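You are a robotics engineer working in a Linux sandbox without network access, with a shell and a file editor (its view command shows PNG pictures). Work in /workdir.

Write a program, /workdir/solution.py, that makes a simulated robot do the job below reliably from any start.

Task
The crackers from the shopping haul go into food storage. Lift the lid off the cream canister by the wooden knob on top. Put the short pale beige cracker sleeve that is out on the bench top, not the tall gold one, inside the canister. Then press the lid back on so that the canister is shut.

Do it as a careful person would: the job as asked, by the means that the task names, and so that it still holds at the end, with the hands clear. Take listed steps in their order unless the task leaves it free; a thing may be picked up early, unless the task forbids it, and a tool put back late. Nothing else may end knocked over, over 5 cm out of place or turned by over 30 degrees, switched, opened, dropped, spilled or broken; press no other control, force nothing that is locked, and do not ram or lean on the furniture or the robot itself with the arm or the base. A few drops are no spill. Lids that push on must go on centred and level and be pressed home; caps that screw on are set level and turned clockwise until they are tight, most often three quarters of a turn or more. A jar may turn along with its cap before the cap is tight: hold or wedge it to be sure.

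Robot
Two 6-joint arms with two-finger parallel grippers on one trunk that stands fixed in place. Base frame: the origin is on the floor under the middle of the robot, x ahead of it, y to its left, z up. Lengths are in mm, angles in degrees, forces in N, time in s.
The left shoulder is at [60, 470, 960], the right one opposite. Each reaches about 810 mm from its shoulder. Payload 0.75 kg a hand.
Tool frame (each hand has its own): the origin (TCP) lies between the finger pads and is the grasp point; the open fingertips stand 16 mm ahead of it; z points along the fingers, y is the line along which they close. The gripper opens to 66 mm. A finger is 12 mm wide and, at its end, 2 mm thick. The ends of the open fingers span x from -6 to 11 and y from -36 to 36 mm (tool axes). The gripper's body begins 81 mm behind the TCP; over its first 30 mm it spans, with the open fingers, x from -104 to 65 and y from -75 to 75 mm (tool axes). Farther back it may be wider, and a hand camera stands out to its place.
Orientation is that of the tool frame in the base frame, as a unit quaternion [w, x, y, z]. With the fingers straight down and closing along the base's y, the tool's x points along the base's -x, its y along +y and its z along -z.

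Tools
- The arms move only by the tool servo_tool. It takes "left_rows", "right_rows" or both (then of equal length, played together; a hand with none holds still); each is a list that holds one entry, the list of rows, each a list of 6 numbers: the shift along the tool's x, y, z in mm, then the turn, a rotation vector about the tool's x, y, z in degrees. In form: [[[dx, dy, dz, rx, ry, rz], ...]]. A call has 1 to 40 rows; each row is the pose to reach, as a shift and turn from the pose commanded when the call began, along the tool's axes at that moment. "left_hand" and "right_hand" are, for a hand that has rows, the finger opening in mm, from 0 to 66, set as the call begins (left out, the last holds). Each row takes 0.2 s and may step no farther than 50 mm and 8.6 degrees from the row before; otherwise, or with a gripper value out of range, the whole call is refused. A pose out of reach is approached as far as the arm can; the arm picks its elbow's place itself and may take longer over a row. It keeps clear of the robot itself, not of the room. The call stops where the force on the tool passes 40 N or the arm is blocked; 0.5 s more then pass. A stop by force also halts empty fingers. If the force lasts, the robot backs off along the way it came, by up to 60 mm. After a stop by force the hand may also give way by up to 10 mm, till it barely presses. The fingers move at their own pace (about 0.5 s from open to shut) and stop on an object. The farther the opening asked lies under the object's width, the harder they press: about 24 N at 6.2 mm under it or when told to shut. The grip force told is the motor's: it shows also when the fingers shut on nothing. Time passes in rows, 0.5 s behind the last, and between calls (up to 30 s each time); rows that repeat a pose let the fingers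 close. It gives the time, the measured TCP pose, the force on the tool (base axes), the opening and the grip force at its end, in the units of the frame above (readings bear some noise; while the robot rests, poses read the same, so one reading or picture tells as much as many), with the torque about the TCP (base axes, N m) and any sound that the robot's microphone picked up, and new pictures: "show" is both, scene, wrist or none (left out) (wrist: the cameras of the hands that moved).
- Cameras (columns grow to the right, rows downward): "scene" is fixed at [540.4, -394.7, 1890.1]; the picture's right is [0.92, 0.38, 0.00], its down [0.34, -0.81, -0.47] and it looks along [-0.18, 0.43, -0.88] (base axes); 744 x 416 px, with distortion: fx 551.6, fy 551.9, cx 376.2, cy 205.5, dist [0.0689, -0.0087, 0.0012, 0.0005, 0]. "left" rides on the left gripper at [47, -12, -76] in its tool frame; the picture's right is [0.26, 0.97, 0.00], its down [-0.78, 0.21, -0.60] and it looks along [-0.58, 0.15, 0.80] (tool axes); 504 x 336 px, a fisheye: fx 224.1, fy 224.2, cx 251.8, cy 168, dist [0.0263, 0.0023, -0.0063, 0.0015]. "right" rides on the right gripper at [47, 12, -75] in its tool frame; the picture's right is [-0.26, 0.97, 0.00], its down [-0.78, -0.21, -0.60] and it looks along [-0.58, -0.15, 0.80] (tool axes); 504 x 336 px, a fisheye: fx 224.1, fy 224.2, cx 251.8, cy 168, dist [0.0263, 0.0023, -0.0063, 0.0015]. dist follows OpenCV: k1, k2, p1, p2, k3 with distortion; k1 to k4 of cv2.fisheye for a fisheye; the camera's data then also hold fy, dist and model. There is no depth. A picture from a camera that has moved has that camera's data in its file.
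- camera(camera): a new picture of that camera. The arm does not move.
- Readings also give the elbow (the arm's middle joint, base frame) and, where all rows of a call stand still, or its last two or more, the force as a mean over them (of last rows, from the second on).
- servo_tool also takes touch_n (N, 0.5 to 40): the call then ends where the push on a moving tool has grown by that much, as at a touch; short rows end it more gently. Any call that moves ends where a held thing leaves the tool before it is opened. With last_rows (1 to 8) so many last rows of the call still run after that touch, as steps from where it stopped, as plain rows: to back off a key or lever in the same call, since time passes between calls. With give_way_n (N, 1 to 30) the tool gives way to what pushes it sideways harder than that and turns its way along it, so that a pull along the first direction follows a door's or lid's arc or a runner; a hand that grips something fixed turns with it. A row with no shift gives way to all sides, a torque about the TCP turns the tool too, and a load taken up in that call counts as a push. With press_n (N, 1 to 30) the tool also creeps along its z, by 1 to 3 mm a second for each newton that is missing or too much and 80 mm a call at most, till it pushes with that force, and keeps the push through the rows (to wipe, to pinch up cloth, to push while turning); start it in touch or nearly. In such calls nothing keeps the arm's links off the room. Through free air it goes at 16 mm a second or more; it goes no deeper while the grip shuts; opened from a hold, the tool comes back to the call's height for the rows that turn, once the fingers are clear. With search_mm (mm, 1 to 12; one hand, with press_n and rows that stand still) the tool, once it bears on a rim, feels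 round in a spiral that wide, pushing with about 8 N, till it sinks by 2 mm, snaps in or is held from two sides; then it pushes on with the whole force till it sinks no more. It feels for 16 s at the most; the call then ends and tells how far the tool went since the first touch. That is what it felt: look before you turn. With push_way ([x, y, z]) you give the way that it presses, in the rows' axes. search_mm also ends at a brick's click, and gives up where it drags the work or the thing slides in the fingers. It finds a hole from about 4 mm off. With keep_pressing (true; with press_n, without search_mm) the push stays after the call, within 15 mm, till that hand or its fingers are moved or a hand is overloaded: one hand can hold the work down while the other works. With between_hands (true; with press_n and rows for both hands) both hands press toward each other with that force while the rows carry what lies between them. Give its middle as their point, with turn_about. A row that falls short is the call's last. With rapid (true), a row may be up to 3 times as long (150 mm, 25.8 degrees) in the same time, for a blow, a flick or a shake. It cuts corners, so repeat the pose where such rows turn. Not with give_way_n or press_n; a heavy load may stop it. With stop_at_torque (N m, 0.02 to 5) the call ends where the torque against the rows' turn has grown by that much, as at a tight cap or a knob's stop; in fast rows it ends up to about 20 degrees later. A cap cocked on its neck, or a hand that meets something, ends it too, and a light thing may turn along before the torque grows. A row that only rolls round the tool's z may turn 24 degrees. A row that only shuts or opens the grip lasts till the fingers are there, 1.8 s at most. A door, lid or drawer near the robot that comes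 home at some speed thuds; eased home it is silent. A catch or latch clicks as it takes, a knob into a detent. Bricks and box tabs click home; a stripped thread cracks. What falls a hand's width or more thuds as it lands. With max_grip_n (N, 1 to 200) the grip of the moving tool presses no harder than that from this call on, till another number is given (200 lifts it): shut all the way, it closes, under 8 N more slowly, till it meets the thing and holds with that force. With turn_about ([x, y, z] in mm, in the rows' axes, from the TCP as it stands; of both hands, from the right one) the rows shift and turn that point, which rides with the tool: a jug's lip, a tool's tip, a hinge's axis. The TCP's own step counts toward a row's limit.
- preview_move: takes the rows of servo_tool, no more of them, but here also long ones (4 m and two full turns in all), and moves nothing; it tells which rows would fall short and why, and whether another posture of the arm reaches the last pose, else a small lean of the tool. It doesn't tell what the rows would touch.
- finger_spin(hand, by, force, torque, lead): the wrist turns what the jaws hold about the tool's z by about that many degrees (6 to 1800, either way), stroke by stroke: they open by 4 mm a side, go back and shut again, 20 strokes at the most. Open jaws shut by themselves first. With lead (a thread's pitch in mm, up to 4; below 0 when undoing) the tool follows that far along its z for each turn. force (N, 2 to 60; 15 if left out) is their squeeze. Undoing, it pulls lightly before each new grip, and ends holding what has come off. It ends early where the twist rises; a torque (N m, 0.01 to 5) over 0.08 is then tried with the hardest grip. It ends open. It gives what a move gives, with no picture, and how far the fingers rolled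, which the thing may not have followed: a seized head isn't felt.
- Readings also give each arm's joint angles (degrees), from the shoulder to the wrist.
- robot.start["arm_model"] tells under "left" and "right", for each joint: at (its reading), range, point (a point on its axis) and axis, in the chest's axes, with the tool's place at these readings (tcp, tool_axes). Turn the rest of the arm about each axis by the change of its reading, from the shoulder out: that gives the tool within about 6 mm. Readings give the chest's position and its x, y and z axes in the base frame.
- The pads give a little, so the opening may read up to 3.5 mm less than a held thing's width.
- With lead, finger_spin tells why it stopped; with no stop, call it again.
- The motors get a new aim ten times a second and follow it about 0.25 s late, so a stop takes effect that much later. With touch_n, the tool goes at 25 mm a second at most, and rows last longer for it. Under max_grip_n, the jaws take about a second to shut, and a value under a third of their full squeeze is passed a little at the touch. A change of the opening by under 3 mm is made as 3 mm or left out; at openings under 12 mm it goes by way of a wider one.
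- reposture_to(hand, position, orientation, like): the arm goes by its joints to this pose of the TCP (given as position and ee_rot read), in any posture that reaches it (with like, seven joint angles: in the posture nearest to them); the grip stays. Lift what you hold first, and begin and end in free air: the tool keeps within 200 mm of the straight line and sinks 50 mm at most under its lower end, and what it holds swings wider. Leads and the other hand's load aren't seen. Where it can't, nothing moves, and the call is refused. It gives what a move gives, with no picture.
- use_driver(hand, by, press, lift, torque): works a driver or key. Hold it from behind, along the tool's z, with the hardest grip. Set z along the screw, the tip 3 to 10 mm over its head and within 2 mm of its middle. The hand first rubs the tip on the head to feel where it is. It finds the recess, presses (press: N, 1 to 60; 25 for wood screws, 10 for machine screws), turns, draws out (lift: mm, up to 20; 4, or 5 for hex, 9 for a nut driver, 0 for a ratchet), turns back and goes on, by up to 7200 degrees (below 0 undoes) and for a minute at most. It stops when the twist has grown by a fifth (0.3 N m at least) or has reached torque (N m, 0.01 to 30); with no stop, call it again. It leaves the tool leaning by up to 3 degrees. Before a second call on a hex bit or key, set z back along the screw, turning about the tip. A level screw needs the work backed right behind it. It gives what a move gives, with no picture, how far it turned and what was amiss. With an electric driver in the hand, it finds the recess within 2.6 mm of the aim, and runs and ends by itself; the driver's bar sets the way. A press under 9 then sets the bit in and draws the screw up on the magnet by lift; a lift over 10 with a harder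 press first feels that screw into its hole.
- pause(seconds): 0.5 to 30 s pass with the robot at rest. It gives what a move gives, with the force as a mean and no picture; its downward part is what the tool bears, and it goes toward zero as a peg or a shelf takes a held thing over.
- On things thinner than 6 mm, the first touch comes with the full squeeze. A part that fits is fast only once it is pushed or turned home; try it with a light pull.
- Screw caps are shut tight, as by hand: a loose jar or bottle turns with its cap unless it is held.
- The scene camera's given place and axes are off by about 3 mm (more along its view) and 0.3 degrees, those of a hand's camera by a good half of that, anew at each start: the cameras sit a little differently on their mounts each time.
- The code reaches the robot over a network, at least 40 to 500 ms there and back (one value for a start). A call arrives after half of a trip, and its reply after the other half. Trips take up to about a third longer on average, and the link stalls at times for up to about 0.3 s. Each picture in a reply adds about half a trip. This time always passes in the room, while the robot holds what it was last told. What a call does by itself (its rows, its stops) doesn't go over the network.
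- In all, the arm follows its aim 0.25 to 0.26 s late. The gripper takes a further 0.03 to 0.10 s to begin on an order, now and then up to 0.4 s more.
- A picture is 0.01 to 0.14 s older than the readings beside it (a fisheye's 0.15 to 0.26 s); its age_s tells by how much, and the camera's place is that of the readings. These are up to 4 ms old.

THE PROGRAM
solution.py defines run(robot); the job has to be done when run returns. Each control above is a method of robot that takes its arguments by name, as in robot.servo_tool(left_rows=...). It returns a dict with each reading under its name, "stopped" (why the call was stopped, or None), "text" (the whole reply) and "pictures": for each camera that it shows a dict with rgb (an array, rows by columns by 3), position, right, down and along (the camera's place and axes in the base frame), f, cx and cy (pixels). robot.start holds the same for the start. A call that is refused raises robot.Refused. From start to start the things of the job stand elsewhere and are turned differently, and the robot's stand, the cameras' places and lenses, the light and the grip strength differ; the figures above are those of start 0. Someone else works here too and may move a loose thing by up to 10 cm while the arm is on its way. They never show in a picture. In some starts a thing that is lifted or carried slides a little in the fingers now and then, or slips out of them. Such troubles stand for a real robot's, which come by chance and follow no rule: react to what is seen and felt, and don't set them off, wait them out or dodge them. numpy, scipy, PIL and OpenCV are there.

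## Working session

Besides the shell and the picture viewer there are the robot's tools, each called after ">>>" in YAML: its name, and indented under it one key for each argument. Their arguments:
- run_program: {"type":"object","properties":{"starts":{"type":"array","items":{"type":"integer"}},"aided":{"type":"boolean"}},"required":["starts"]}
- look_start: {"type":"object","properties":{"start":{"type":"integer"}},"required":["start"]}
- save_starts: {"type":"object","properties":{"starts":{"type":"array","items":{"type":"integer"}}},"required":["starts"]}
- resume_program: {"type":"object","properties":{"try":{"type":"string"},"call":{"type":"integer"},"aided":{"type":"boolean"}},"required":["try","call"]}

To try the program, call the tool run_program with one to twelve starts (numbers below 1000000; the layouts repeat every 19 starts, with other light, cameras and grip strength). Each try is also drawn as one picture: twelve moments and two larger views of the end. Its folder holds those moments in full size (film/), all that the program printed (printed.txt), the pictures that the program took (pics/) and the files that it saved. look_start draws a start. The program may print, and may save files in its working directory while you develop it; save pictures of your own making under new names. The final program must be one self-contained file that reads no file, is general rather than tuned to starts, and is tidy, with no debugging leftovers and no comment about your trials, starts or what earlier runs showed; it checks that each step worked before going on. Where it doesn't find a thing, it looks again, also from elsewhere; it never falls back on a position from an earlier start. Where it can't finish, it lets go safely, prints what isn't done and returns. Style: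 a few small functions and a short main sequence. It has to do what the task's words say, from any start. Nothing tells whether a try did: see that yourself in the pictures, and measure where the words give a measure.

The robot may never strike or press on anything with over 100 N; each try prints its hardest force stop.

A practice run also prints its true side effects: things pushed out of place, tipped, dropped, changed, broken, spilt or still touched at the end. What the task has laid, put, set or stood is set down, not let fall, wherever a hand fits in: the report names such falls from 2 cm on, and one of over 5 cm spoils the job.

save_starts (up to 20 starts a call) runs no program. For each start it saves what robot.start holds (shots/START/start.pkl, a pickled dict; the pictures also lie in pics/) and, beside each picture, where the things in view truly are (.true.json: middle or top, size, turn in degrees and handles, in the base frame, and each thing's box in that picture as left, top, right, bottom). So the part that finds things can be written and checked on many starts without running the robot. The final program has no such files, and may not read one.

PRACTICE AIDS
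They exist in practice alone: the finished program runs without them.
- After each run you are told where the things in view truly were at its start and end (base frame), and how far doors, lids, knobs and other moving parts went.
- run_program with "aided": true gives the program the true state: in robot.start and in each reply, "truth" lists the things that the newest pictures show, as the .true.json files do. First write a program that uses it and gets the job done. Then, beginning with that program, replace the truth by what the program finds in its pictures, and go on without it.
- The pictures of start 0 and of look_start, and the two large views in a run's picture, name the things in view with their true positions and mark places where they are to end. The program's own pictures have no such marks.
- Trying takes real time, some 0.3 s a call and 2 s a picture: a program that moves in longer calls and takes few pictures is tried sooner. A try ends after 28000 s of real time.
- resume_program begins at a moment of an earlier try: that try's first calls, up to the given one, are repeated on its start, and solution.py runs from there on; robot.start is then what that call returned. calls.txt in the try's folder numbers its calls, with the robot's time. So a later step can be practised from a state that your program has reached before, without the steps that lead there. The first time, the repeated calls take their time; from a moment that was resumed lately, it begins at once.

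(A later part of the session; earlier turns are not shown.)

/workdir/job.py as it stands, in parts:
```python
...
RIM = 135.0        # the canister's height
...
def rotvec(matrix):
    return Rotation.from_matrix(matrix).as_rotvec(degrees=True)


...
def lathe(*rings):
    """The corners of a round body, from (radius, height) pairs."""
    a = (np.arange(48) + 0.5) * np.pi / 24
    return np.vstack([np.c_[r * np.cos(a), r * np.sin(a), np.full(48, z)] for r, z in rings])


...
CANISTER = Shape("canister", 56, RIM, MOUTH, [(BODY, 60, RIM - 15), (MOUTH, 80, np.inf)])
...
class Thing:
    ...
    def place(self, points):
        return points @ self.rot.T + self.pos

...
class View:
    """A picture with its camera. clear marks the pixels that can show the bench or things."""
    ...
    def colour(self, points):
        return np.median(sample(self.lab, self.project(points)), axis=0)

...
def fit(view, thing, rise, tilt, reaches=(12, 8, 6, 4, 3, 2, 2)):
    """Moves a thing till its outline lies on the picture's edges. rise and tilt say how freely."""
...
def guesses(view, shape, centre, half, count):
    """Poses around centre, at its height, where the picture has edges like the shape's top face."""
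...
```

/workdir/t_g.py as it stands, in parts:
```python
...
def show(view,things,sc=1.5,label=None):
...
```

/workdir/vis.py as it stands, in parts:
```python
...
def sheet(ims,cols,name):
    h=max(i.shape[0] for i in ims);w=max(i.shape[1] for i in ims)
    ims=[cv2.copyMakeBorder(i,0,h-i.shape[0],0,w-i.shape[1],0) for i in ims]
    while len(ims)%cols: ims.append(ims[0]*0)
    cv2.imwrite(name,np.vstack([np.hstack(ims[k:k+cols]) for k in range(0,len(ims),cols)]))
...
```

```bash
cd /workdir; cut -c1-210 runs/014_start21/dev.txt | sed -n 1,200p
```

```text
  9 survey 3 views 4.2s tall  [484 326 860] 1.00; short [475 159 860] 0.99; lid [497 -41 981] 0.98; canis [497 -41 860] 0.00  | lid 501,-45,1003/0 can 501,-45,927/0 slv 481,155,920/0
  9 PICK right lid az 67 lean 47+0 swing 0 margin 22.0 goal [ 495.2 -225.7  860. ]  | lid 501,-45,1003/0 can 501,-45,927/0 slv 481,155,920/0
 12    see lid [498.8 -48.1 966.7] r[-2.2  0.2 -0. ] 0.94/1.00 tcp [ 465.6 -125.8 1129.3] q2 66  | lid 501,-45,1003/0 can 501,-45,927/0 slv 481,155,920/0
 16    see lid [499.5 -42.7 970.5] r[ 0.1 -0.2  0. ] 1.00/0.85 tcp [ 499.5  -43.4 1056.5] q2 54  | lid 501,-45,1003/0 can 501,-45,927/0 slv 481,155,920/0
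 18    see lid [498.5 -43.1 970.9] r[-0.4  0.   0. ] 0.98/0.73 tcp [ 499.7  -41.8 1014.9] q2 60  | lid 501,-45,1003/0 can 501,-45,927/0 slv 481,155,920/0
 20    held lid [497.9 -42.9 971.1] r[-0.1  0.1  0. ] 1.00/0.37 in hand [-32.8  -1.6  28.1] w 17.4  | lid 500,-45,1003/0 can 500,-45,927/0 slv 481,155,920/0
 24    held lid [ 498.1 -228.8  867.8] r[-0.2 -0.4 -0.6] 1.00/0.37 in hand [-32.9  -1.8  28.3] w 17.4  | lid 503,-233,898/1 can 500,-46,927/0 slv 481,155,920/0
 25    touch err [ 3.8 -0.1  7.5] w 17.4 ['pop']  | lid 506,-232,882/0 can 500,-46,927/0 slv 481,155,920/0
 32 survey 1 views 1.1s tall  [484 327 860] 0.99; short [475 159 860] 0.99; lid [ 501 -227  860] 0.92; canis [497 -43 860] 0.98  | lid 505,-232,882/0 can 500,-46,927/0 slv 481,155,920/0
 33 survey 1 views 1.0s tall  [484 328 860] 0.99; short [475 158 860] 0.99; lid [ 502 -227  860] 0.94; canis [497 -43 860] 0.98  | lid 505,-232,882/0 can 500,-46,927/0 slv 481,155,920/0
 33 PICK left short sleeve az 1 lean 30+0 swing 15 margin 18.1 goal [415.3  48.1 860. ]  | lid 505,-232,882/0 can 500,-46,927/0 slv 481,155,920/0
 36    see short sleeve [488.5 155.9 859.6] r[ 0.3 -1.4  0.6] 1.00/1.00 tcp [ 411.7  154.6 1131.5] q2 58  | lid 505,-232,882/0 can 500,-46,927/0 slv 481,155,920/0
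 39    see short sleeve [479.2 151.2 860.6] r[ 0.  -0.   0.3] 0.98/1.00 tcp [ 480.8  153.2 1000.2] q2 70  | lid 505,-232,882/0 can 500,-46,927/0 slv 481,155,920/0
 41    see short sleeve [478.8 150.1 860. ] r[ 0.1 -0.   0.1] 1.00/0.92 tcp [478.8 149.5 960. ] q2 75  | lid 505,-232,882/0 can 500,-46,927/0 slv 481,155,920/0
 43    held short sleeve [478.1 149.7 859.9] r[ 0.   0.1 -0.2] 1.00/0.40 in hand [-49.5  -0.7  86.6] w 43.1  | lid 505,-232,882/0 can 500,-46,927/0 slv 480,154,920/0
 47    held short sleeve [419.7  40.7 873.6] r[ 0.5 -0.2 13.5] 0.96/0.42 in hand [-49.7  -2.3  88.2] w 43.1  | lid 505,-232,882/0 can 500,-46,927/0 slv 422,44,935/1
 48    touch err [ 2.2 -0.1  3.5] w 43.1 []  | lid 505,-232,882/0 can 500,-46,927/0 slv 423,43,920/1
 55 survey 1 views 1.1s tall  [482 327 860] 1.00; short [418  46 860] 1.00; lid [ 502 -227  860] 0.93; canis [497 -43 860] 0.98  | lid 505,-232,882/0 can 500,-46,927/0 slv 423,44,920/0
 55 PICK right short sleeve az 16 lean 44+22 swing 0 margin 21.5 goal [496.9 -43.  860. ]  | lid 505,-232,882/0 can 500,-46,927/0 slv 423,44,920/0
 58    see short sleeve [435.4  42.6 857.7] r[-1.4 -2.  15.7] 0.99/1.00 tcp [ 310.3   15.1 1125. ] q2 66  | lid 505,-232,882/0 can 500,-46,927/0 slv 423,44,920/0
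 60    see short sleeve [421.9  46.2 857.5] r[ 0.1  0.3 15.1] 0.94/1.00 tcp [ 426.    47.8 1004.6] q2 61  | lid 505,-232,882/0 can 500,-46,927/0 slv 423,44,920/0
 63    see short sleeve [422.6  46.6 856.4] r[-0.1  0.3 16.3] 0.93/1.00 tcp [ 423.7   45.4 1007.9] q2 62  | lid 505,-232,882/0 can 500,-46,927/0 slv 423,44,920/0
 65    see short sleeve [424.4  44.1 854.7] r[-0.1 -0.1 14.4] 1.00/1.00 tcp [424.   45.7 962.9] q2 49  | lid 505,-232,882/0 can 500,-46,927/0 slv 423,44,920/0
 67    held short sleeve [424.   44.5 855.4] r[-0.5  0.1 16.3] 0.98/0.62 in hand [-76.3  -0.3  77.1] w 43.1  | lid 505,-232,882/0 can 500,-46,927/0 slv 423,45,920/0
 70    held short sleeve [ 421.6   42.8 1018.8] r[  1.9 -21.7  14. ] 1.00/0.63 in hand [-75.6   0.9  76.4] w 43.1  | lid 505,-232,882/0 can 500,-46,927/0 slv 400,36,1078/22
 72    held short sleeve [ 546.2  -49.3 1024.1] r[ -0.8 -22.   11.3] 0.94/0.63 in hand [-75.6   6.4  76.1] w 43.1  | lid 505,-232,882/0 can 500,-46,927/0 slv 524,-52,1084/22
 72    see canister [498.2 -42.6 855.6] r[ 0. -0. -0.] 0.98/0.64 tcp [ 507.5  -52.7 1124.3] q2 62  | lid 505,-232,882/0 can 500,-46,927/0 slv 524,-52,1084/22
 75    held short sleeve [499.2 -39.2 929.1] r[-2.1 -1.  14. ] 0.96/0.62 in hand [-75.6   4.1  76.3] w 43.1  | lid 505,-232,882/0 can 500,-46,927/0 slv 498,-36,993/1
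 76    touch err [2.3 0.3 3.3] w 43.1 ['pop']  | lid 505,-232,882/0 can 500,-45,928/0 slv 510,-35,946/1
 80    see sleeve in the canister [511.  -31.5 856. ] r[-0.  -0.  13.6] 0.98/1.00 tcp [ 508.9  -38.1 1039. ] q2 56  | lid 505,-232,882/0 can 499,-42,927/0 slv 512,-34,924/0
 84 survey 1 views 1.1s tall  [483 327 860] 1.00; short [418  46 860] 1.00; lid [ 501 -227  860] 0.94; canis [495 -39 860] 0.97  | lid 505,-232,882/0 can 499,-42,927/0 slv 512,-34,924/0
 87    see canister [496.6 -49.8 845.8] r[-2.3 -0.   0. ] 0.99/1.00 tcp [ 466.6 -128.4 1135.3] q2 65  | lid 505,-232,882/0 can 499,-42,927/0 slv 512,-34,924/0
 90    see canister [497.4 -40.  850.4] r[ 0. -0.  0.] 1.00/0.85 tcp [ 498.   -38.6 1055.4] q2 53  | lid 505,-232,882/0 can 499,-42,927/0 slv 512,-34,924/0
 93    see canister [496.6 -40.1 850.3] r[ 0. -0.  0.] 1.00/0.78 tcp [ 498.4  -40.3 1038.3] q2 56  | lid 505,-232,882/0 can 499,-42,927/0 slv 512,-34,924/0
 94 PICK right lid az 69 lean 47+0 swing 0 margin 21.7 goal [495.1 -39.4 981. ]  | lid 505,-232,882/0 can 499,-42,927/0 slv 512,-34,924/0
 96    see lid [ 497.  -235.5  842. ] r[-0.1  0.1 -0. ] 0.85/1.00 tcp [ 470.3 -312.  1131. ] q2 78  | lid 505,-232,882/0 can 499,-42,927/0 slv 512,-34,924/0
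 98    see lid [ 498.9 -229.9  851.3] r[-1.6  0.7 -0. ] 1.00/0.84 tcp [ 497.5 -236.5  930. ] q2 95  | lid 505,-232,882/0 can 499,-42,927/0 slv 512,-34,924/0
100    see lid [ 500.4 -228.7  851.6] r[ 0.  -0.1 -0. ] 1.00/0.85 tcp [ 499.5 -227.6  937.9] q2 92  | lid 505,-232,882/0 can 499,-42,927/0 slv 512,-34,924/0
102    see lid [ 499.6 -228.3  852.6] r[-0.1 -0.1  0. ] 0.99/0.75 tcp [ 501.1 -229.8  896.3] q2 95  | lid 505,-232,882/0 can 499,-42,927/0 slv 512,-34,924/0
104    see lid [ 499.7 -228.2  852.4] r[-0.  0.  0.] 0.99/0.76 tcp [ 499.3 -228.6  893.2] q2 95  | lid 505,-232,882/0 can 499,-42,927/0 slv 512,-34,924/0
106    held lid [ 497.8 -228.3  852.6] r[-0.   0.1 -0. ] 1.00/0.36 in hand [-32.   -1.8  28.2] w 17.4  | lid 503,-232,882/0 can 499,-42,927/0 slv 512,-34,924/0
108    held lid [ 498.  -228.  1011.5] r[0.4 1.5 0.1] 1.00/0.37 in hand [-32.3  -1.5  28.2] w 17.4  | lid 502,-231,1043/1 can 499,-42,927/0 slv 512,-34,924/0
110    held lid [ 546.  -190.1 1012.5] r[ 0.2  1.7 -0.1] 1.00/0.38 in hand [-32.1  -1.6  28.1] w 17.4  | lid 549,-193,1044/1 can 499,-42,927/0 slv 512,-34,924/0
110    see canister [493.5 -39.2 851.6] r[-0.   0.2  0. ] 0.99/0.78 tcp [ 549.  -189.6 1055.1] q2 61  | lid 549,-193,1044/1 can 499,-42,927/0 slv 512,-34,924/0
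112    held lid [ 496.   -40.8 1008.8] r[-0.4  0.6 -0. ] 1.00/0.38 in hand [-32.2  -2.1  28.2] w 17.4  | lid 498,-43,1041/0 can 499,-42,927/0 slv 512,-34,924/0
113    settle err [-0.7 -0.5 -0.3] w 17.4 ['pop']  | lid 498,-43,1022/0 can 499,-42,927/0 slv 512,-34,924/0
114    settle err [-0.6 -0.3 -1.4] w 17.4 ['pop']  | lid 498,-43,1021/0 can 499,-42,927/0 slv 512,-34,924/0
115    settle err [ 0.6  0.3 -2. ] w 17.4 ['pop']  | lid 500,-42,1020/0 can 499,-42,927/0 slv 512,-34,924/0
116    settle err [-0.7  1.4  0.3] w 17.4 ['pop']  | lid 498,-41,1023/1 can 499,-42,927/0 slv 512,-34,924/0
117    settle err [ 0.1  0.1 -0.7] w 17.4 ['pop']  | lid 499,-43,1022/0 can 499,-42,927/0 slv 512,-34,924/0
118    touch err [ 0.6 -0.7  3.7] w 17.4 []  | lid 500,-44,1017/0 can 499,-42,927/0 slv 512,-34,924/0
119    touch err [ 1.9 -0.4  9.2] w 17.4 []  | lid 501,-43,1015/2 can 499,-41,928/0 slv 512,-33,924/0
119 SETBACK the lid came down on the rim  | lid 501,-43,1015/2 can 499,-41,928/0 slv 512,-33,924/0
120    touch err [-0.2  1.2 -1.5] w 17.4 []  | lid 498,-42,1040/2 can 499,-41,927/0 slv 512,-33,924/0
121    touch err [-1.2 -0.7 -1.4] w 17.4 []  | lid 548,-194,1043/2 can 499,-41,927/0 slv 512,-33,924/0
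122    touch err [0.7 0.3 0.6] w 17.4 []  | lid 502,-231,1044/2 can 499,-41,927/0 slv 512,-33,924/0
123    touch err [0.9 0.9 1.1] w 17.4 []  | lid 504,-232,883/1 can 499,-41,927/0 slv 512,-33,924/0
124    touch err [1.4 1.6 2.9] w 17.4 []  | lid 504,-232,883/1 can 499,-41,927/0 slv 512,-33,924/0
131 survey 1 views 1.1s tall  [483 327 860] 0.99; short [645 -89 860] 0.73; lid [ 500 -227  860] 0.91; canis [495 -39 860] 0.99  | lid 504,-232,882/0 can 499,-41,927/0 slv 512,-33,924/0
134    see canister [496.5 -49.5 846. ] r[-2.3  0.  -0. ] 0.99/1.00 tcp [ 461.2 -123.1 1129.4] q2 65  | lid 504,-232,882/0 can 499,-41,927/0 slv 512,-33,924/0
138    see canister [497.2 -39.3 850.1] r[ 0. -0. -0.] 1.00/0.84 tcp [ 497.5  -37.9 1053.6] q2 53  | lid 504,-232,882/0 can 499,-41,927/0 slv 512,-33,924/0
140    see canister [497.1 -39.5 850.2] r[ 0. -0. -0.] 1.00/0.80 tcp [ 496.7  -38.4 1038.7] q2 56  | lid 504,-232,882/0 can 499,-41,927/0 slv 512,-33,924/0
141 PICK right lid az 69 lean 47+0 swing 0 margin 21.7 goal [494.9 -39.2 981. ]  | lid 504,-232,882/0 can 499,-41,927/0 slv 512,-33,924/0
143    see lid [ 495.3 -234.1  840.1] r[-0.1  0.1 -0. ] 0.90/1.00 tcp [ 467.4 -312.2 1130.1] q2 79  | lid 504,-232,882/0 can 499,-41,927/0 slv 512,-33,924/0
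146    see lid [ 496.9 -229.1  851.5] r[-1.7  0.7 -0.1] 1.00/0.85 tcp [ 495.8 -232.6  929.9] q2 95  | lid 504,-232,882/0 can 499,-41,927/0 slv 512,-33,924/0
149    see lid [ 498.6 -227.9  851.3] r[ 0.1 -0.  -0.1] 1.00/0.85 tcp [ 497.7 -226.3  939.2] q2 92  | lid 504,-232,882/0 can 499,-41,927/0 slv 512,-33,924/0
152    see lid [ 498.2 -227.9  852.6] r[-0.1 -0.1 -0.1] 1.00/0.76 tcp [ 499.1 -229.1  893.1] q2 95  | lid 504,-232,882/0 can 499,-41,927/0 slv 512,-33,924/0
154    see lid [ 498.1 -227.7  852.4] r[-0.1  0.  -0.1] 0.99/0.75 tcp [ 496.8 -227.2  894.6] q2 95  | lid 504,-232,882/0 can 499,-41,927/0 slv 512,-33,924/0
156    held lid [ 495.4 -227.3  852.7] r[ 0.1  0.2 -0.1] 1.00/0.37 in hand [-31.8  -1.3  29.2] w 17.6  | lid 501,-231,882/0 can 499,-41,927/0 slv 512,-33,924/0
158    held lid [ 496.8 -225.8 1011.1] r[0.3 0.7 0.1] 1.00/0.40 in hand [-31.9  -1.5  29.3] w 17.6  | lid 500,-229,1043/0 can 499,-41,927/0 slv 512,-33,924/0
160    held lid [ 519.1 -190.1 1011.6] r[0.1 0.9 0.1] 1.00/0.40 in hand [-31.8  -1.1  29.1] w 17.6  | lid 522,-193,1043/0 can 499,-41,927/0 slv 512,-33,924/0
160    see canister [493.  -38.6 851.2] r[-0.   0.2 -0. ] 0.99/0.78 tcp [ 521.1 -190.3 1054.7] q2 70  | lid 522,-193,1043/0 can 499,-41,927/0 slv 512,-33,924/0
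162    held lid [ 499.3  -40.1 1010.7] r[-0.2 -0.2 -0.3] 1.00/0.40 in hand [-32.1  -1.1  28.9] w 17.6  | lid 501,-42,1043/0 can 499,-41,927/0 slv 512,-33,924/0
163    settle err [-1.3  0.2  1.2] w 17.6 []  | lid 498,-41,1024/0 can 499,-41,927/0 slv 512,-33,924/0
164    settle err [-0.6 -0.4 -2.9] w 17.6 []  | lid 498,-42,1019/0 can 499,-41,927/0 slv 512,-33,924/0
165    settle err [2.2 0.7 0.8] w 17.6 []  | lid 501,-41,1023/1 can 499,-41,927/0 slv 512,-33,924/0
166    settle err [-1.2  0.3 -1.7] w 17.6 []  | lid 498,-41,1021/1 can 499,-41,927/0 slv 512,-33,924/0
167    settle err [-0.  -0.1 -2.6] w 17.6 []  | lid 499,-42,1020/0 can 499,-41,927/0 slv 512,-33,924/0
168    settle err [1.4 0.2 2.8] w 17.6 []  | lid 500,-41,1025/0 can 499,-41,927/0 slv 512,-33,924/0
169    touch err [ 1.1 -1.4  2.9] w 17.6 []  | lid 500,-43,1016/1 can 499,-41,927/0 slv 512,-33,924/0
170    touch err [1.2 0.6 8.3] w 17.6 []  | lid 500,-40,1014/3 can 499,-40,928/1 slv 511,-32,925/1
170 SETBACK the lid came down on the rim  | lid 500,-40,1014/3 can 499,-40,928/1 slv 511,-32,925/1
171    touch err [-0.9  1.3 -3.9] w 17.6 []  | lid 500,-40,1039/2 can 499,-39,927/0 slv 512,-33,924/0
172    touch err [ 0.4 -0.6  2.9] w 17.6 []  | lid 522,-193,1046/2 can 499,-39,927/0 slv 512,-33,924/0
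173    touch err [-0.6  0.8  2.6] w 17.6 []  | lid 500,-228,1046/1 can 499,-39,927/0 slv 512,-33,924/0
174    touch err [ 1.8 -1.9  0.4] w 17.6 []  | lid 503,-233,883/1 can 499,-39,927/0 slv 512,-33,924/0
175    touch err [ 1.5 -0.9  1.1] w 17.6 []  | lid 502,-232,882/0 can 499,-39,927/0 slv 512,-33,924/0
202 SETBACK the canister was not found  | lid 502,-232,882/0 can 499,-39,927/0 slv 512,-33,924/0
223 SETBACK the canister was not found  | lid 502,-232,882/0 can 499,-39,927/0 slv 512,-33,924/0
226 survey 2 views 2.8s tall  [484 327 860] 1.00; short [504 -26 860] 0.96; lid [ 498 -227  860] 0.89; canis [ 663 -331  860] 0.56  | lid 502,-232,882/0 can 499,-39,927/0 slv 512,-33,924/0
228 SETBACK the canister is not where it was  | lid 502,-232,882/0 can 499,-39,927/0 slv 512,-33,924/0
232 survey 2 views 2.5s tall  [485 327 860] 1.00; short [503 -26 860] 0.97; lid [ 498 -227  860] 0.86; canis [ 637 -139  860] 0.59  | lid 502,-232,882/0 can 499,-39,927/0 slv 512,-33,924/0
232 SETBACK there is no way to bring the lid to the canister  | lid 502,-232,882/0 can 499,-39,927/0 slv 512,-33,924/0
240 survey 4 views 5.0s tall  [483 327 860] 1.00; short [504 -26 860] 0.95; lid [ 498 -227  860] 0.87; canis [ 634 -452  860] 0.58  | lid 502,-232,882/0 can 499,-39,927/0 slv 512,-33,924/0
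243 SETBACK the canister is not where it was  | lid 502,-232,882/0 can 499,-39,927/0 slv 512,-33,924/0
248 survey 2 views 2.3s tall  [483 327 860] 1.00; short [504 -26 860] 0.95; lid [ 498 -227  860] 0.85; canis [ 645 -151  860] 0.63  | lid 502,-232,882/0 can 499,-39,927/0 slv 512,-33,924/0
248 SETBACK there is no way to bring the lid to the canister  | lid 502,-232,882/0 can 499,-39,927/0 slv 512,-33,924/0
248 end  | lid 502,-232,882/0 can 499,-39,927/0 slv 512,-33,924/0
```

```bash
cd /workdir; grep -l search_mm *.py; cut -c1-200 runs/014_start34/dev.txt | sed -n 1,75p
```

```text
 11 survey 3 views 4.1s short [534 105 860] 0.99; lid [554 -98 981] 0.91; canis [554 -98 860] 0.00; tall  [544 275 860] 0.88  | lid 551,-95,1003/0 can 551,-95,927/0 slv 531,105,920/0
 11 PICK right lid az 59 lean 47+0 swing 0 margin 22.0 goal [ 553.3 -282.8  860. ]  | lid 551,-95,1003/0 can 551,-95,927/0 slv 531,105,920/0
 14    see lid [553.4 -91.6 982.1] r[ 1.6 -0.5 -0. ] 0.95/1.00 tcp [ 503.7 -172.5 1130.7] q2 65  | lid 551,-95,1003/0 can 551,-95,927/0 slv 531,105,920/0
 16    see lid [554.  -98.4 979.5] r[-0.   0.1 -0. ] 0.99/0.85 tcp [ 551.2  -94.1 1066.2] q2 54  | lid 551,-95,1003/0 can 551,-95,927/0 slv 531,105,920/0
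 20    see lid [554.2 -98.4 979.6] r[0.1 0.1 0. ] 0.85/0.86 tcp [ 552.8  -97.9 1067.6] q2 55  | lid 551,-95,1003/0 can 551,-95,927/0 slv 531,105,920/0
 22    see lid [554.9 -98.9 979.6] r[-0.6 -0.   0. ] 0.97/0.73 tcp [ 554.3  -97.6 1022.8] q2 61  | lid 551,-95,1003/0 can 551,-95,927/0 slv 531,105,920/0
 24    held lid [554.9 -98.7 979.8] r[0.1 0.3 0. ] 1.00/0.42 in hand [-33.6   1.   29.4] w 17.0  | lid 551,-95,1003/0 can 551,-95,928/0 slv 531,105,920/0
 28    held lid [ 551.5 -282.   872.4] r[-0.8  1.6 -0.2] 1.00/0.41 in hand [-33.9   0.8  29. ] w 17.0  | lid 546,-278,895/2 can 550,-96,927/0 slv 531,105,920/0
 29    touch err [0.6 2.9 6.3] w 17.0 ['pop']  | lid 550,-275,883/1 can 550,-96,927/0 slv 531,105,920/0
 36 survey 1 views 1.1s short [534 106 860] 0.99; lid [ 556 -280  860] 0.82; canis [553 -97 860] 0.96; tall  [544 275 860] 0.88  | lid 551,-276,882/0 can 550,-96,927/0 slv 531,105,920/0
 37 survey 1 views 1.2s short [534 106 860] 0.98; lid [ 556 -280  860] 0.86; canis [553 -97 860] 0.96; tall  [544 275 860] 0.88  | lid 551,-276,882/0 can 550,-96,927/0 slv 531,105,920/0
 37 PICK left short sleeve az -0 lean 44+0 swing -30 margin 22.0 goal [473.3  60.5 860. ]  | lid 551,-276,882/0 can 550,-96,927/0 slv 531,105,920/0
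 40    see short sleeve [553.5 121.1 868.5] r[ 4.  -2.8 -0.6] 0.99/1.00 tcp [ 446.   104.7 1132.1] q2 54  | lid 551,-276,882/0 can 550,-96,927/0 slv 531,105,920/0
 44    see short sleeve [536.4 100.5 866.3] r[ 0.   0.  -1.7] 0.95/1.00 tcp [ 538.7  105.1 1005.5] q2 57  | lid 551,-276,882/0 can 550,-96,927/0 slv 531,105,920/0
 48    see short sleeve [536.3 100.6 866.4] r[ 0.  -0.  -1.7] 1.00/1.00 tcp [ 536.1  100.9 1007.8] q2 57  | lid 551,-276,882/0 can 550,-96,927/0 slv 531,105,920/0
 50    see short sleeve [536.1  98.8 866.5] r[ 0.1 -0.  -2.2] 0.98/0.86 tcp [537.5  99.9 965.6] q2 61  | lid 551,-276,882/0 can 550,-96,927/0 slv 531,105,920/0
 52    held short sleeve [535.3 101.8 867.3] r[ 0.8  0.1 -0.9] 0.99/0.56 in hand [-69.2  -3.2  69.4] w 43.3  | lid 551,-276,882/0 can 550,-96,927/0 slv 530,106,920/0
 56    held short sleeve [474.2  55.3 883. ] r[  1.4  -0.1 -32.4] 0.96/0.61 in hand [-69.6  -4.3  69.7] w 43.3  | lid 551,-276,882/0 can 550,-96,927/0 slv 469,60,942/0
 57    touch err [ 1.6 -0.2  0.7] w 43.3 []  | lid 551,-276,882/0 can 550,-96,927/0 slv 472,58,921/0
 63 survey 1 views 1.1s short [476  58 860] 1.00; lid [ 556 -280  860] 0.85; canis [553 -98 860] 0.96; tall  [544 275 860] 0.88  | lid 551,-276,882/0 can 550,-96,927/0 slv 472,59,920/0
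 63 PICK right short sleeve az 421 lean 44+12 swing 0 margin 11.9 goal [553.2 -97.7 860. ]  | lid 551,-276,882/0 can 550,-96,927/0 slv 472,59,920/0
 66    see short sleeve [477.4  62.7 856.4] r[ -1.1  -1.2 151.7] 0.99/1.00 tcp [ 422.   -29.4 1134.3] q2 70  | lid 551,-276,882/0 can 550,-96,927/0 slv 472,59,920/0
 70    see short sleeve [476.9  54.5 857.1] r[  0.2   0.5 151.2] 0.95/1.00 tcp [ 471.6   61.4 1006.7] q2 58  | lid 551,-276,882/0 can 550,-96,927/0 slv 472,59,920/0
 72    see short sleeve [477.2  55.3 857.4] r[  0.1   0.  151.2] 0.98/1.00 tcp [ 477.8   54.2 1006.7] q2 57  | lid 551,-276,882/0 can 550,-96,927/0 slv 472,59,920/0
 74    see short sleeve [476.2  55.3 855.9] r[  0.1   0.  151.6] 0.96/0.88 tcp [477.   56.2 965.3] q2 48  | lid 551,-276,882/0 can 550,-96,927/0 slv 472,59,920/0
 76    held short sleeve [473.7  55.6 856.9] r[  2.2   0.2 150.8] 1.00/0.58 in hand [-77.8  -2.7  76.3] w 48.1  | lid 551,-276,882/0 can 550,-96,927/0 slv 473,59,921/0
 79    held short sleeve [ 478.6   49.5 1011.8] r[ -2.1 -14.  150.8] 0.85/0.75 in hand [-83.2  -1.1  77.6] w 48.1  | lid 551,-276,882/0 can 550,-96,927/0 slv 473,43,1074/13
 82    held short sleeve [ 480.1 -248.5 1009. ] r[ -2.7 -16.8 151.5] 0.90/0.88 in hand [-85.7  -0.2  81. ] w 48.1  | lid 551,-276,882/0 can 550,-96,927/0 slv 472,-257,1066/13
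 82    see canister [555.3 -91.8 863.4] r[ 0.3 -0.1 -0. ] 0.86/0.80 tcp [ 471.5 -266.7 1125.2] q2 88  | lid 551,-276,882/0 can 550,-96,927/0 slv 472,-257,1066/13
 85    held short sleeve [558.4 -90.4 932.3] r[ -0.1  -2.1 151.9] 1.00/0.95 in hand [-83.6   0.   84.2] w 48.1  | lid 551,-276,882/0 can 550,-96,927/0 slv 556,-89,994/2
 86    touch err [-1.3  2.2 -0.8] w 48.1 ['pop']  | lid 551,-276,882/0 can 550,-96,927/0 slv 555,-80,935/2
 90    see sleeve in the canister [559.2 -77.9 861.7] r[  0.    0.  153.5] 0.98/1.00 tcp [ 554.6  -81.2 1042.6] q2 55  | lid 551,-276,882/0 can 547,-93,927/0 slv 556,-75,924/0
 94 survey 1 views 1.1s short [476  58 860] 1.00; lid [ 555 -280  860] 0.80; canis [550 -95 860] 0.99; tall  [544 275 860] 0.88  | lid 551,-276,882/0 can 547,-93,927/0 slv 556,-75,924/0
 97    see canister [550.8 -86.3 861.7] r[ 1.5 -0.8  0. ] 0.99/1.00 tcp [ 505.1 -173.9 1131.2] q2 65  | lid 551,-276,882/0 can 547,-93,927/0 slv 556,-75,924/0
100    see canister [549.3 -96.1 859.7] r[ 0. -0.  0.] 1.00/0.82 tcp [ 547.1  -92.3 1064.8] q2 55  | lid 551,-276,882/0 can 547,-93,927/0 slv 556,-75,924/0
104    see canister [549.5 -96.3 859.6] r[ 0. -0.  0.] 1.00/0.81 tcp [ 548.5  -93.9 1047.3] q2 58  | lid 551,-276,882/0 can 547,-93,927/0 slv 556,-75,924/0
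105 PICK right lid az 61 lean 47+0 swing 0 margin 21.7 goal [549.8 -95.5 981. ]  | lid 551,-276,882/0 can 547,-93,927/0 slv 556,-75,924/0
107    see lid [ 559.5 -266.7  860.4] r[ 0.1 -0.  -0. ] 0.90/1.00 tcp [ 511.4 -361.9 1126.7] q2 73  | lid 551,-276,882/0 can 547,-93,927/0 slv 556,-75,924/0
109    see lid [ 557.7 -277.4  859.2] r[ 1.6 -1.1  0. ] 1.00/0.85 tcp [ 557.8 -267.5  945.9] q2 83  | lid 551,-276,882/0 can 547,-93,927/0 slv 556,-75,924/0
112    see lid [ 556.7 -280.3  859.2] r[-0.2 -0.2  0. ] 1.00/0.87 tcp [ 555.  -278.4  947. ] q2 86  | lid 551,-276,882/0 can 547,-93,927/0 slv 556,-75,924/0
114    see lid [ 556.8 -280.7  859.4] r[-0.4 -0.   0. ] 0.99/0.75 tcp [ 556.  -279.7  900.6] q2 89  | lid 551,-276,882/0 can 547,-93,927/0 slv 556,-75,924/0
116    held lid [ 556.5 -281.5  859.2] r[0.1 0.3 0. ] 1.00/0.36 in hand [-34.9   1.   27.7] w 16.8  | lid 550,-277,882/0 can 547,-93,927/0 slv 556,-75,924/0
117 STOP stopped in row 11 (right hand): the held thing left the tool; the comm q2 84  | lid 558,-267,882/0 can 547,-93,927/0 slv 556,-75,924/0
117 SETBACK the right arm was stopped in row 11 (right hand): the held thing left the tool; the commanded pose is now the measured one  | lid 558,-267,882/0 can 547,-93,927/0 slv 556,-75,924/0
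124 survey 1 views 1.1s short [476  58 860] 1.00; lid [ 562 -271  860] 0.82; canis [550 -95 860] 0.99; tall  [544 275 860] 0.88  | lid 558,-267,882/0 can 547,-93,927/0 slv 556,-75,924/0
127    see canister [550.4 -86.1 861.3] r[ 1.5 -0.8  0. ] 0.99/1.00 tcp [ 509.7 -178.1 1127.2] q2 64  | lid 558,-267,882/0 can 547,-93,927/0 slv 556,-75,924/0
129    see canister [549.3 -96.3 859.5] r[ 0. -0.  0.] 1.00/0.81 tcp [ 546.2  -92.6 1061.1] q2 56  | lid 558,-267,882/0 can 547,-93,927/0 slv 556,-75,924/0
131    see canister [549.6 -96.5 859.4] r[-0. -0.  0.] 1.00/0.81 tcp [ 549.3  -95.8 1046.5] q2 57  | lid 558,-267,882/0 can 547,-93,927/0 slv 556,-75,924/0
132 PICK right lid az 62 lean 47+0 swing 0 margin 21.7 goal [549.8 -95.4 981. ]  | lid 558,-267,882/0 can 547,-93,927/0 slv 556,-75,924/0
134    see lid [ 565.6 -258.2  861.4] r[ 0.1 -0.   0. ] 0.88/1.00 tcp [ 517.5 -351.7 1126.8] q2 71  | lid 558,-267,882/0 can 547,-93,927/0 slv 556,-75,924/0
136    see lid [ 564.3 -268.2  858.8] r[ 1.6 -1.1  0. ] 1.00/0.86 tcp [ 565.5 -258.8  948.5] q2 81  | lid 558,-267,882/0 can 547,-93,927/0 slv 556,-75,924/0
138    see lid [ 563.2 -271.3  859.1] r[-0.2 -0.1  0. ] 1.00/0.88 tcp [ 563.5 -269.3  945.8] q2 84  | lid 558,-267,882/0 can 547,-93,927/0 slv 556,-75,924/0
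140    see lid [ 563.7 -271.5  859.1] r[-0.4 -0.1  0. ] 0.96/0.75 tcp [ 563.4 -269.9  902.9] q2 86  | lid 558,-267,882/0 can 547,-93,927/0 slv 556,-75,924/0
141 SETBACK the lid is not in the fingers  | lid 541,-298,882/0 can 547,-93,927/0 slv 556,-75,924/0
148 survey 1 views 1.2s short [476  58 860] 1.00; lid [ 546 -303  860] 0.87; canis [550 -96 860] 0.98; tall  [544 275 860] 0.88  | lid 541,-298,882/0 can 547,-93,927/0 slv 556,-75,924/0
151    see canister [550.2 -86.7 861. ] r[ 1.4 -0.7  0. ] 0.99/1.00 tcp [ 504.3 -176.9 1131. ] q2 66  | lid 541,-298,882/0 can 547,-93,927/0 slv 556,-75,924/0
154    see canister [549.6 -96.4 859.5] r[ 0. -0.  0.] 1.00/0.82 tcp [ 548.5  -93.4 1062.4] q2 56  | lid 541,-298,882/0 can 547,-93,927/0 slv 556,-75,924/0
156    see canister [549.8 -96.5 859.4] r[ 0. -0.  0.] 0.99/0.84 tcp [ 549.7  -96.3 1049.4] q2 59  | lid 541,-298,882/0 can 547,-93,927/0 slv 556,-75,924/0
157 PICK right lid az 59 lean 47+0 swing 0 margin 21.7 goal [549.7 -95.7 981. ]  | lid 541,-298,882/0 can 547,-93,927/0 slv 556,-75,924/0
159    see lid [ 550.6 -287.8  858.4] r[ 0.1 -0.  -0. ] 0.88/1.00 tcp [ 498.2 -380.6 1129.6] q2 76  | lid 541,-298,882/0 can 547,-93,927/0 slv 556,-75,924/0
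162    see lid [ 548.  -300.3  858.8] r[ 1.5 -1.2 -0. ] 1.00/0.86 tcp [ 550.7 -287.6  946.1] q2 88  | lid 541,-298,882/0 can 547,-93,927/0 slv 556,-75,924/0
164    see lid [ 546.6 -302.8  859.2] r[-0.1 -0.2 -0. ] 1.00/0.86 tcp [ 545.2 -301.5  946.4] q2 91  | lid 541,-298,882/0 can 547,-93,927/0 slv 556,-75,924/0
166    see lid [ 547.  -303.4  858.9] r[-0.4  0.   0. ] 0.99/0.75 tcp [ 546.4 -302.7  901.8] q2 93  | lid 541,-298,882/0 can 547,-93,927/0 slv 556,-75,924/0
168    held lid [ 547.  -303.1  858.9] r[-0.  0.  0.] 0.99/0.75 in hand [-32.2   0.7  29. ] w 13.2  | lid 531,-315,882/0 can 547,-93,927/0 slv 556,-75,924/0
169 STOP stopped in row 9 (right hand): the held thing left the tool; the comma q2 90  | lid 523,-330,882/0 can 547,-93,927/0 slv 556,-75,924/0
169 SETBACK the right arm was stopped in row 9 (right hand): the held thing left the tool; the commanded pose is now the measured one  | lid 523,-330,882/0 can 547,-93,927/0 slv 556,-75,924/0
176 survey 1 views 1.1s short [476  58 860] 1.00; lid [ 528 -335  860] 0.91; canis [550 -96 860] 0.99; tall  [544 275 860] 0.88  | lid 523,-330,882/0 can 547,-93,927/0 slv 556,-75,924/0
179    see canister [550.7 -87.  860.7] r[ 1.4 -0.8  0. ] 0.99/1.00 tcp [ 503.1 -172.9 1126.3] q2 67  | lid 523,-330,882/0 can 547,-93,927/0 slv 556,-75,924/0
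182    see canister [549.4 -96.7 858.9] r[ 0. -0.  0.] 1.00/0.85 tcp [ 548.   -95.  1064.9] q2 58  | lid 523,-330,882/0 can 547,-93,927/0 slv 556,-75,924/0
184    see canister [549.5 -96.6 858.9] r[ 0. -0.  0.] 0.97/0.82 tcp [ 549.5  -96.4 1049.6] q2 60  | lid 523,-330,882/0 can 547,-93,927/0 slv 556,-75,924/0
185 PICK right lid az 56 lean 47+0 swing 0 margin 21.7 goal [549.7 -95.5 981. ]  | lid 523,-330,882/0 can 547,-93,927/0 slv 556,-75,924/0
187    see lid [ 533.6 -321.5  860.6] r[ 0.1 -0.   0. ] 0.83/1.00 tcp [ 476.9 -410.  1127. ] q2 82  | lid 523,-330,882/0 can 547,-93,927/0 slv 556,-75,924/0
191    see lid [ 530.4 -332.3  858.7] r[ 1.5 -1.3  0. ] 1.00/0.85 tcp [ 530.9 -320.7  944.7] q2 95  | lid 523,-330,882/0 can 547,-93,927/0 slv 556,-75,924/0
193    see lid [ 529.3 -335.1  858.8] r[-0.2 -0.2  0. ] 1.00/0.89 tcp [ 528.7 -334.8  949.6] q2 97  | lid 523,-330,882/0 can 547,-93,927/0 slv 556,-75,924/0
195    see lid [ 529.5 -335.5  858.8] r[-0.4  0.1  0. ] 1.00/0.76 tcp [ 527.5 -333.6  901.6] q2 100  | lid 523,-330,882/0 can 547,-93,927/0 slv 556,-75,924/0
```

```bash
cd /workdir; grep -n -B7 SETBACK runs/014_start0/dev.txt | cut -c1-200; echo; grep -B2 SETBACK runs/014_start4/dev.txt | cut -c1-200; echo; grep -h -A1 "touch" runs/014_start{0,3,4,14}/dev.txt | grep touch | cut -c1-150; cat spy.py; cat t_g.py
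```

```text
28- 77    held short sleeve [ 424.3   61.4 1023.8] r[  5.  -21.4  14.7] 0.96/0.64 in hand [-84.4  -1.7  64.4] w 43.5  | lid 499,-226,882/0 can 503,-48,927/0 slv 404,61,1085/22
29- 79    held short sleeve [ 551.7  -53.8 1025.8] r[  5.3 -20.8  14.7] 0.90/0.64 in hand [-84.4  -2.9  64.4] w 43.5  | lid 499,-226,882/0 can 503,-48,927/0 slv 533,-54,1084/21
30- 79    see canister [502.6 -52.1 857.8] r[ 0. -0. -0.] 0.88/0.76 tcp [ 515.7  -66.3 1125. ] q2 68  | lid 499,-226,882/0 can 503,-48,927/0 slv 533,-54,1084/21
31- 82    held short sleeve [504.5 -51.9 930.2] r[ 2.5  0.4 14.2] 0.96/0.63 in hand [-84.7  -2.4  64.9] w 43.5  | lid 499,-226,882/0 can 503,-48,927/0 slv 507,-50,990/1
32- 83    touch err [ 1.3 -1.2 -1. ] w 43.5 ['pop']  | lid 499,-226,882/0 can 503,-48,927/0 slv 516,-47,945/1
33- 87    see sleeve in the canister [502.  -55.4 861.5] r[-0. -0. 25.] 0.80/1.00 tcp [ 513.5  -57.  1039.2] q2 65  | lid 499,-226,882/0 can 503,-48,927/0 slv 502,-52,924/0
34- 91 survey 1 views 1.0s short [431  57 860] 0.82; lid [ 498 -232  860] 0.99; tall  [494 312 860] 0.87; canis [504 -54 860] 0.96  | lid 499,-226,882/0 can 503,-48,927/0 slv 502,-52,924/0
35: 94 SETBACK the canister is not where it was  | lid 499,-226,882/0 can 503,-48,927/0 slv 502,-52,924/0
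36- 97 survey 1 views 1.1s short [431  57 860] 0.82; lid [ 498 -232  860] 0.98; tall  [494 311 860] 0.82; canis [504 -54 860] 0.97  | lid 499,-226,882/0 can 503,-48,927/0 slv 502,-52,924/0
37:100 SETBACK the canister is not where it was  | lid 499,-226,882/0 can 503,-48,927/0 slv 502,-52,924/0

112    see lid [ 409.3 -281.7  854.9] r[-0.5 -0.4 -0. ] 1.00/0.80 tcp [ 409.2 -281.2  896.9] q2 116  | lid 404,-277,882/0 can 396,-94,927/0 slv 396,-93,924/0
113 STOP stopped in row 5 (right hand): the held thing left the tool; the comma q2 116  | lid 384,-281,882/0 can 396,-94,927/0 slv 396,-93,924/0
113 SETBACK the lid is not in the fingers  | lid 384,-281,882/0 can 396,-94,927/0 slv 396,-93,924/0
--
137    see lid [ 388.5 -283.6  854.2] r[ 0.3  0.2 -0. ] 1.00/0.88 tcp [ 389.2 -286.2  941.4] q2 116  | lid 384,-281,882/0 can 396,-94,927/0 slv 396,-93,924/0
139    see lid [ 387.4 -282.3  854.8] r[-0.9 -0.5 -0. ] 1.00/0.79 tcp [ 388.2 -282.5  896.5] q2 120  | lid 382,-277,882/0 can 396,-94,927/0 slv 396,-93,924/0
140 SETBACK the lid is not in the fingers  | lid 349,-280,882/0 can 396,-94,927/0 slv 396,-93,924/0

 24    touch err [ 1.7 -0.8  2.6] w 19.0 ['pop']  | lid 499,-226,882/1 can 503,-48,927/0 slv 481,155,920/0
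 52    touch err [ 1.6 -0.2  4.1] w 43.4 []  | lid 499,-226,882/0 can 503,-48,927/0 slv 428,65,920/0
 83    touch err [ 1.3 -1.2 -1. ] w 43.5 ['pop']  | lid 499,-226,882/0 can 503,-48,927/0 slv 516,-47,945/1
134    touch err [-0.1  0.3  1.9] w 17.2 []  | lid 503,-49,1016/1 can 503,-48,927/0 slv 502,-52,924/0
135    touch err [ 0.8  0.6 -2.2] w 17.2 []  | lid 503,-48,1004/1 can 503,-48,927/0 slv 502,-52,924/0
136    touch err [-0.  -0.8  4.3] w 17.0 ['snap']  | lid 502,-49,1003/1 can 503,-49,928/0 slv 502,-53,924/0
 26    touch err [0.6 2.  1.9] w 17.8 ['pop']  | lid 552,-275,883/1 can 547,-95,927/0 slv 531,105,920/0
 54    touch err [3.  1.6 4.4] w 43.2 []  | lid 552,-275,882/0 can 547,-95,927/0 slv 476,64,920/1
 85    touch err [-0.7  0.7  1.7] w 48.2 ['pop']  | lid 552,-275,882/0 can 547,-95,928/0 slv 551,-87,939/1
127    touch err [0.2 1.  0.2] w 17.2 []  | lid 546,-95,1013/0 can 546,-95,927/0 slv 554,-82,924/0
128    touch err [ 0.8 -0.  -1. ] w 17.2 []  | lid 547,-96,1004/0 can 546,-95,927/0 slv 554,-82,924/0
129    touch err [1.8 1.1 4.4] w 17.2 ['snap']  | lid 547,-94,1003/0 can 547,-94,927/0 slv 555,-81,924/0
 35    touch err [1.7 3.7 7.1] w 17.6 ['pop']  | lid 402,-277,882/0 can 398,-94,927/0 slv 381,105,920/0
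 61    touch err [ 0.4 -1.6  5.3] w 43.3 []  | lid 404,-277,882/0 can 398,-94,927/0 slv 323,12,920/1
 86    touch err [0.4 1.4 6.9] w 43.3 ['pop']  | lid 404,-277,882/0 can 398,-94,927/0 slv 395,-94,926/4
175    touch err [ 1.4  0.6 -2.4] w 15.6 []  | lid 398,-94,1011/1 can 397,-94,927/0 slv 397,-93,924/0
176    touch err [0.4 0.3 0.1] w 15.6 []  | lid 397,-94,1005/1 can 397,-94,927/0 slv 397,-93,924/0
177    touch err [1.1 0.8 5.1] w 15.6 ['snap']  | lid 397,-94,1003/1 can 397,-94,927/0 slv 397,-93,924/0
 26    touch err [0.8 2.4 5.9] w 18.0 ['pop']  | lid 446,-278,882/0 can 447,-95,927/0 slv 431,105,920/0
 50    touch err [4.  0.9 4.9] w 43.2 []  | lid 449,-278,882/0 can 447,-95,927/0 slv 376,19,920/0
 82    touch err [0.6 1.5 2.3] w 43.4 ['pop']  | lid 449,-278,882/0 can 451,-91,927/0 slv 468,-86,935/1
122    touch err [ 2.4 -1.3  1.7] w 18.2 []  | lid 452,-89,1016/2 can 449,-88,928/0 slv 466,-84,924/0
123    touch err [ 1.9 -0.8  1. ] w 18.0 []  | lid 450,-88,1007/6 can 449,-87,927/0 slv 466,-84,924/0
124    touch err [2.2 0.1 3.8] w 18.0 ['snap']  | lid 451,-87,1003/1 can 450,-87,928/1 slv 467,-84,924/1
import pickle
class Spy:
    def __init__(s,r): s.r=r;s.start=r.start;s.log=[r.start];s.Refused=r.Refused
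    def __getattr__(s,n):
        def f(**k):
            o=getattr(s.r,n)(**k);o['call']=n;o['args']=k;s.log.append(o);return o
        return f
    def save(s): pickle.dump(s.log,open('log.pkl','wb'))
    def truth(s,name):
        for l in s.log[::-1]:
            for t in l.get('truth',[]) or []:
                if t['name']==name and (name!='lid' or t['size'][0]>105 and t['size'][0]<118 and t['size'][2]>40): return t
import pickle,sys
from job import *
import vis
np.set_printoptions(precision=1,suppress=True,linewidth=200)
def show(view,things,sc=1.5,label=None):
    im=vis.draw(view.pic,[],sc)
    for t in things:
        p,tn=trace(view,t)
        nor,miss,st,seen=edges(view,p,tn,2)
        for u,m,s,e in zip((view.project(p)+.5)*sc-.5,miss,st,seen):
            if abs(u).max()<3000: cv2.circle(im,tuple(int(x) for x in np.round(u)),1,(255,128,0) if not e else (0,200,0) if s>.3 and abs(m)<1 else (0,0,255),-1)
    if label: cv2.putText(im,str(label),(5,22),0,.7,(0,0,255),2)
    return im
if __name__=='__main__':
  L=pickle.load(open('runs/011_start0/log.pkl','rb'));ims=[]
  for i,S in ((30,[481,155,860]),(31,[481,155,860]),(56,[422,68,860]),(57,[422,68,860])):
    v=View(list(L[i]['pictures'].values())[0]);v.clear=1-cv2.dilate((v.lab[...,0]<36).astype(np.float32),np.ones((7,7)));th=[]
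    for sh,p in ((SLEEVE,S),(TALL,[491,325,860]),(CANISTER,[503,-46,860])):
        g=guesses(v,sh,np.array([480.,0,860]),500,60)
        f=[fit(v,x,8,4,(8,6,4,3,2,2)) for x in g]
        ok=[(k,x) for k,x in enumerate(f) if apart(x.turned(x.righting(),v.eye).pos,np.array(p))<45]
        print(i,sh.name,[(k,round(x.score,2),round(x.seen,2),convincing(v,x),sh is CANISTER or wrapped(v,x)) for k,x in ok])
        if ok: th.append(max((x for k,x in ok),key=Thing.merit))
    ims.append(show(v,th,1.6,i))
  vis.sheet(ims,2,'view/a.png')
```

```bash
cd /workdir; sed -n 38,45p runs/014_start0/dev.txt | cut -c1-170; cat > t_a.py <<'E'
from t_g import *
L=pickle.load(open('runs/014_start0/log.pkl','rb'));ims=[]
E=pickle.load(open('runs/014_start0/ev.pkl','rb'))
for i in (94,100):
    v=View(list(L[i]['pictures'].values())[0]);e=[x for x in E if x[0]==i and x[1]=='view'][0];v.clear=e[4].astype(np.float32)
    c=Thing(CANISTER,np.array([504.,-54,860]))
    g=[c]+guesses(v,CANISTER,c.pos,135,6)
    f=[fit(v,x,8,4) for x in g]
    for a,x in zip(g,f): print(i,a.pos,x.pos,rotvec(x.rot),round(x.score,2),round(x.seen,2),v.colour(x.place(lathe((46,RIM)))))
    ims.append(show(v,[max(f,key=Thing.merit)],1.6,i))
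vis.sheet(ims,2,'view/a.png')
E
python t_a.py
```

```text
103 survey 1 views 1.2s short [431  57 860] 0.82; lid [ 498 -232  860] 0.98; tall  [494 312 860] 0.85; canis [504 -54 860] 0.96  | lid 499,-226,882/0 can 503,-48,927/0 sl
106    see canister [503.1 -34.2 877. ] r[ 4.3  1.4 -0. ] 0.93/1.00 tcp [ 472.6 -139.5 1130.8] q2 65  | lid 499,-226,882/0 can 503,-48,927/0 slv 502,-52,924/0
110    see canister [506.8 -54.8 873. ] r[-0. -0. -0.] 0.97/1.00 tcp [ 512.7  -54.5 1074.7] q2 54  | lid 499,-226,882/0 can 503,-48,927/0 slv 502,-52,924/0
112    see canister [507.7 -55.5 872.9] r[-0. -0. -0.] 1.00/0.90 tcp [ 508.2  -55.4 1060.5] q2 58  | lid 499,-226,882/0 can 503,-48,927/0 slv 502,-52,924/0
113 PICK right lid az 69 lean 47+0 swing 0 margin 21.7 goal [504.4 -53.7 981. ]  | lid 499,-226,882/0 can 503,-48,927/0 slv 502,-52,924/0
115    see lid [ 507.4 -210.   873.8] r[ 0.  0. -0.] 0.75/1.00 tcp [ 465.2 -315.6 1130.9] q2 79  | lid 499,-226,882/0 can 503,-48,927/0 slv 502,-52,924/0
118    see lid [ 502.9 -229.2  868.9] r[3.6 1.1 0. ] 0.99/0.99 tcp [ 506.8 -210.5  960.8] q2 88  | lid 499,-226,882/0 can 503,-48,927/0 slv 502,-52,924/0
120    see lid [ 507.6 -236.   870. ] r[-0. -0.  0.] 1.00/0.92 tcp [ 506.  -234.8  958.6] q2 91  | lid 499,-226,882/0 can 503,-48,927/0 slv 502,-52,924/0
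94 [504. -54. 860.] [509.5 -39.1 852.3] [ 4.6 -3.1 -0. ] 0.5 1.0 [45.3  1.7  9.5]
94 [510. -27. 860.] [502.5 -33.1 870.3] [0.9 2.7 0. ] 0.64 1.0 [38.1  2.   9. ]
94 [510. -75. 860.] [519.9 -69.2 850.9] [-1.2 -5.4  0. ] 0.58 1.0 [61.5  1.3  5.6]
94 [639. -45. 860.] [633.9 -27.7 852.9] [ 6.7  5.6 -0. ] 0.54 0.94 [87.4  1.1 -2. ]
94 [ 474. -180.  860.] [ 471.9 -178.9  875.5] [-0.2  0.2 -0. ] 0.28 1.0 [86.2  1.5  2.7]
94 [615. -42. 860.] [629.4 -44.4 865.4] [ 1.1 -6.2 -0.1] 0.46 0.91 [85.9  1.2  0.5]
94 [639.  60. 860.] [639.8  72.  864.1] [5.9 3.5 0.1] 0.41 0.66 [5.4 0.4 0. ]
100 [504. -54. 860.] [509.3 -38.  859.5] [ 6.3 -4.5  0. ] 0.37 1.0 [53.   1.8  9.1]
100 [510. -27. 860.] [502.5 -32.7 868.8] [0.6 2.9 0. ] 0.67 1.0 [38.7  2.4  8.6]
100 [510. -75. 860.] [521.4 -67.5 849.2] [-1.5 -6.4  0. ] 0.59 1.0 [61.2  1.5  6.1]
100 [615. -42. 860.] [608.8 -34.4 866.1] [ 5.1  1.4 -0. ] 0.42 0.93 [84.9  1.2  0.5]
100 [639.  57. 860.] [638.   61.5 862.4] [2.2 3.6 0.1] 0.42 0.67 [6.3 0.3 0. ]
100 [ 483. -177.  860.] [ 481.9 -175.9  868.3] [-0.2  0.3  0.1] 0.35 1.0 [82.9  1.5  3.1]
100 [636. -42. 860.] [635.  -33.2 855.2] [ 4.8  4.4 -0. ] 0.45 0.92 [88.   1.2 -1.2]
```

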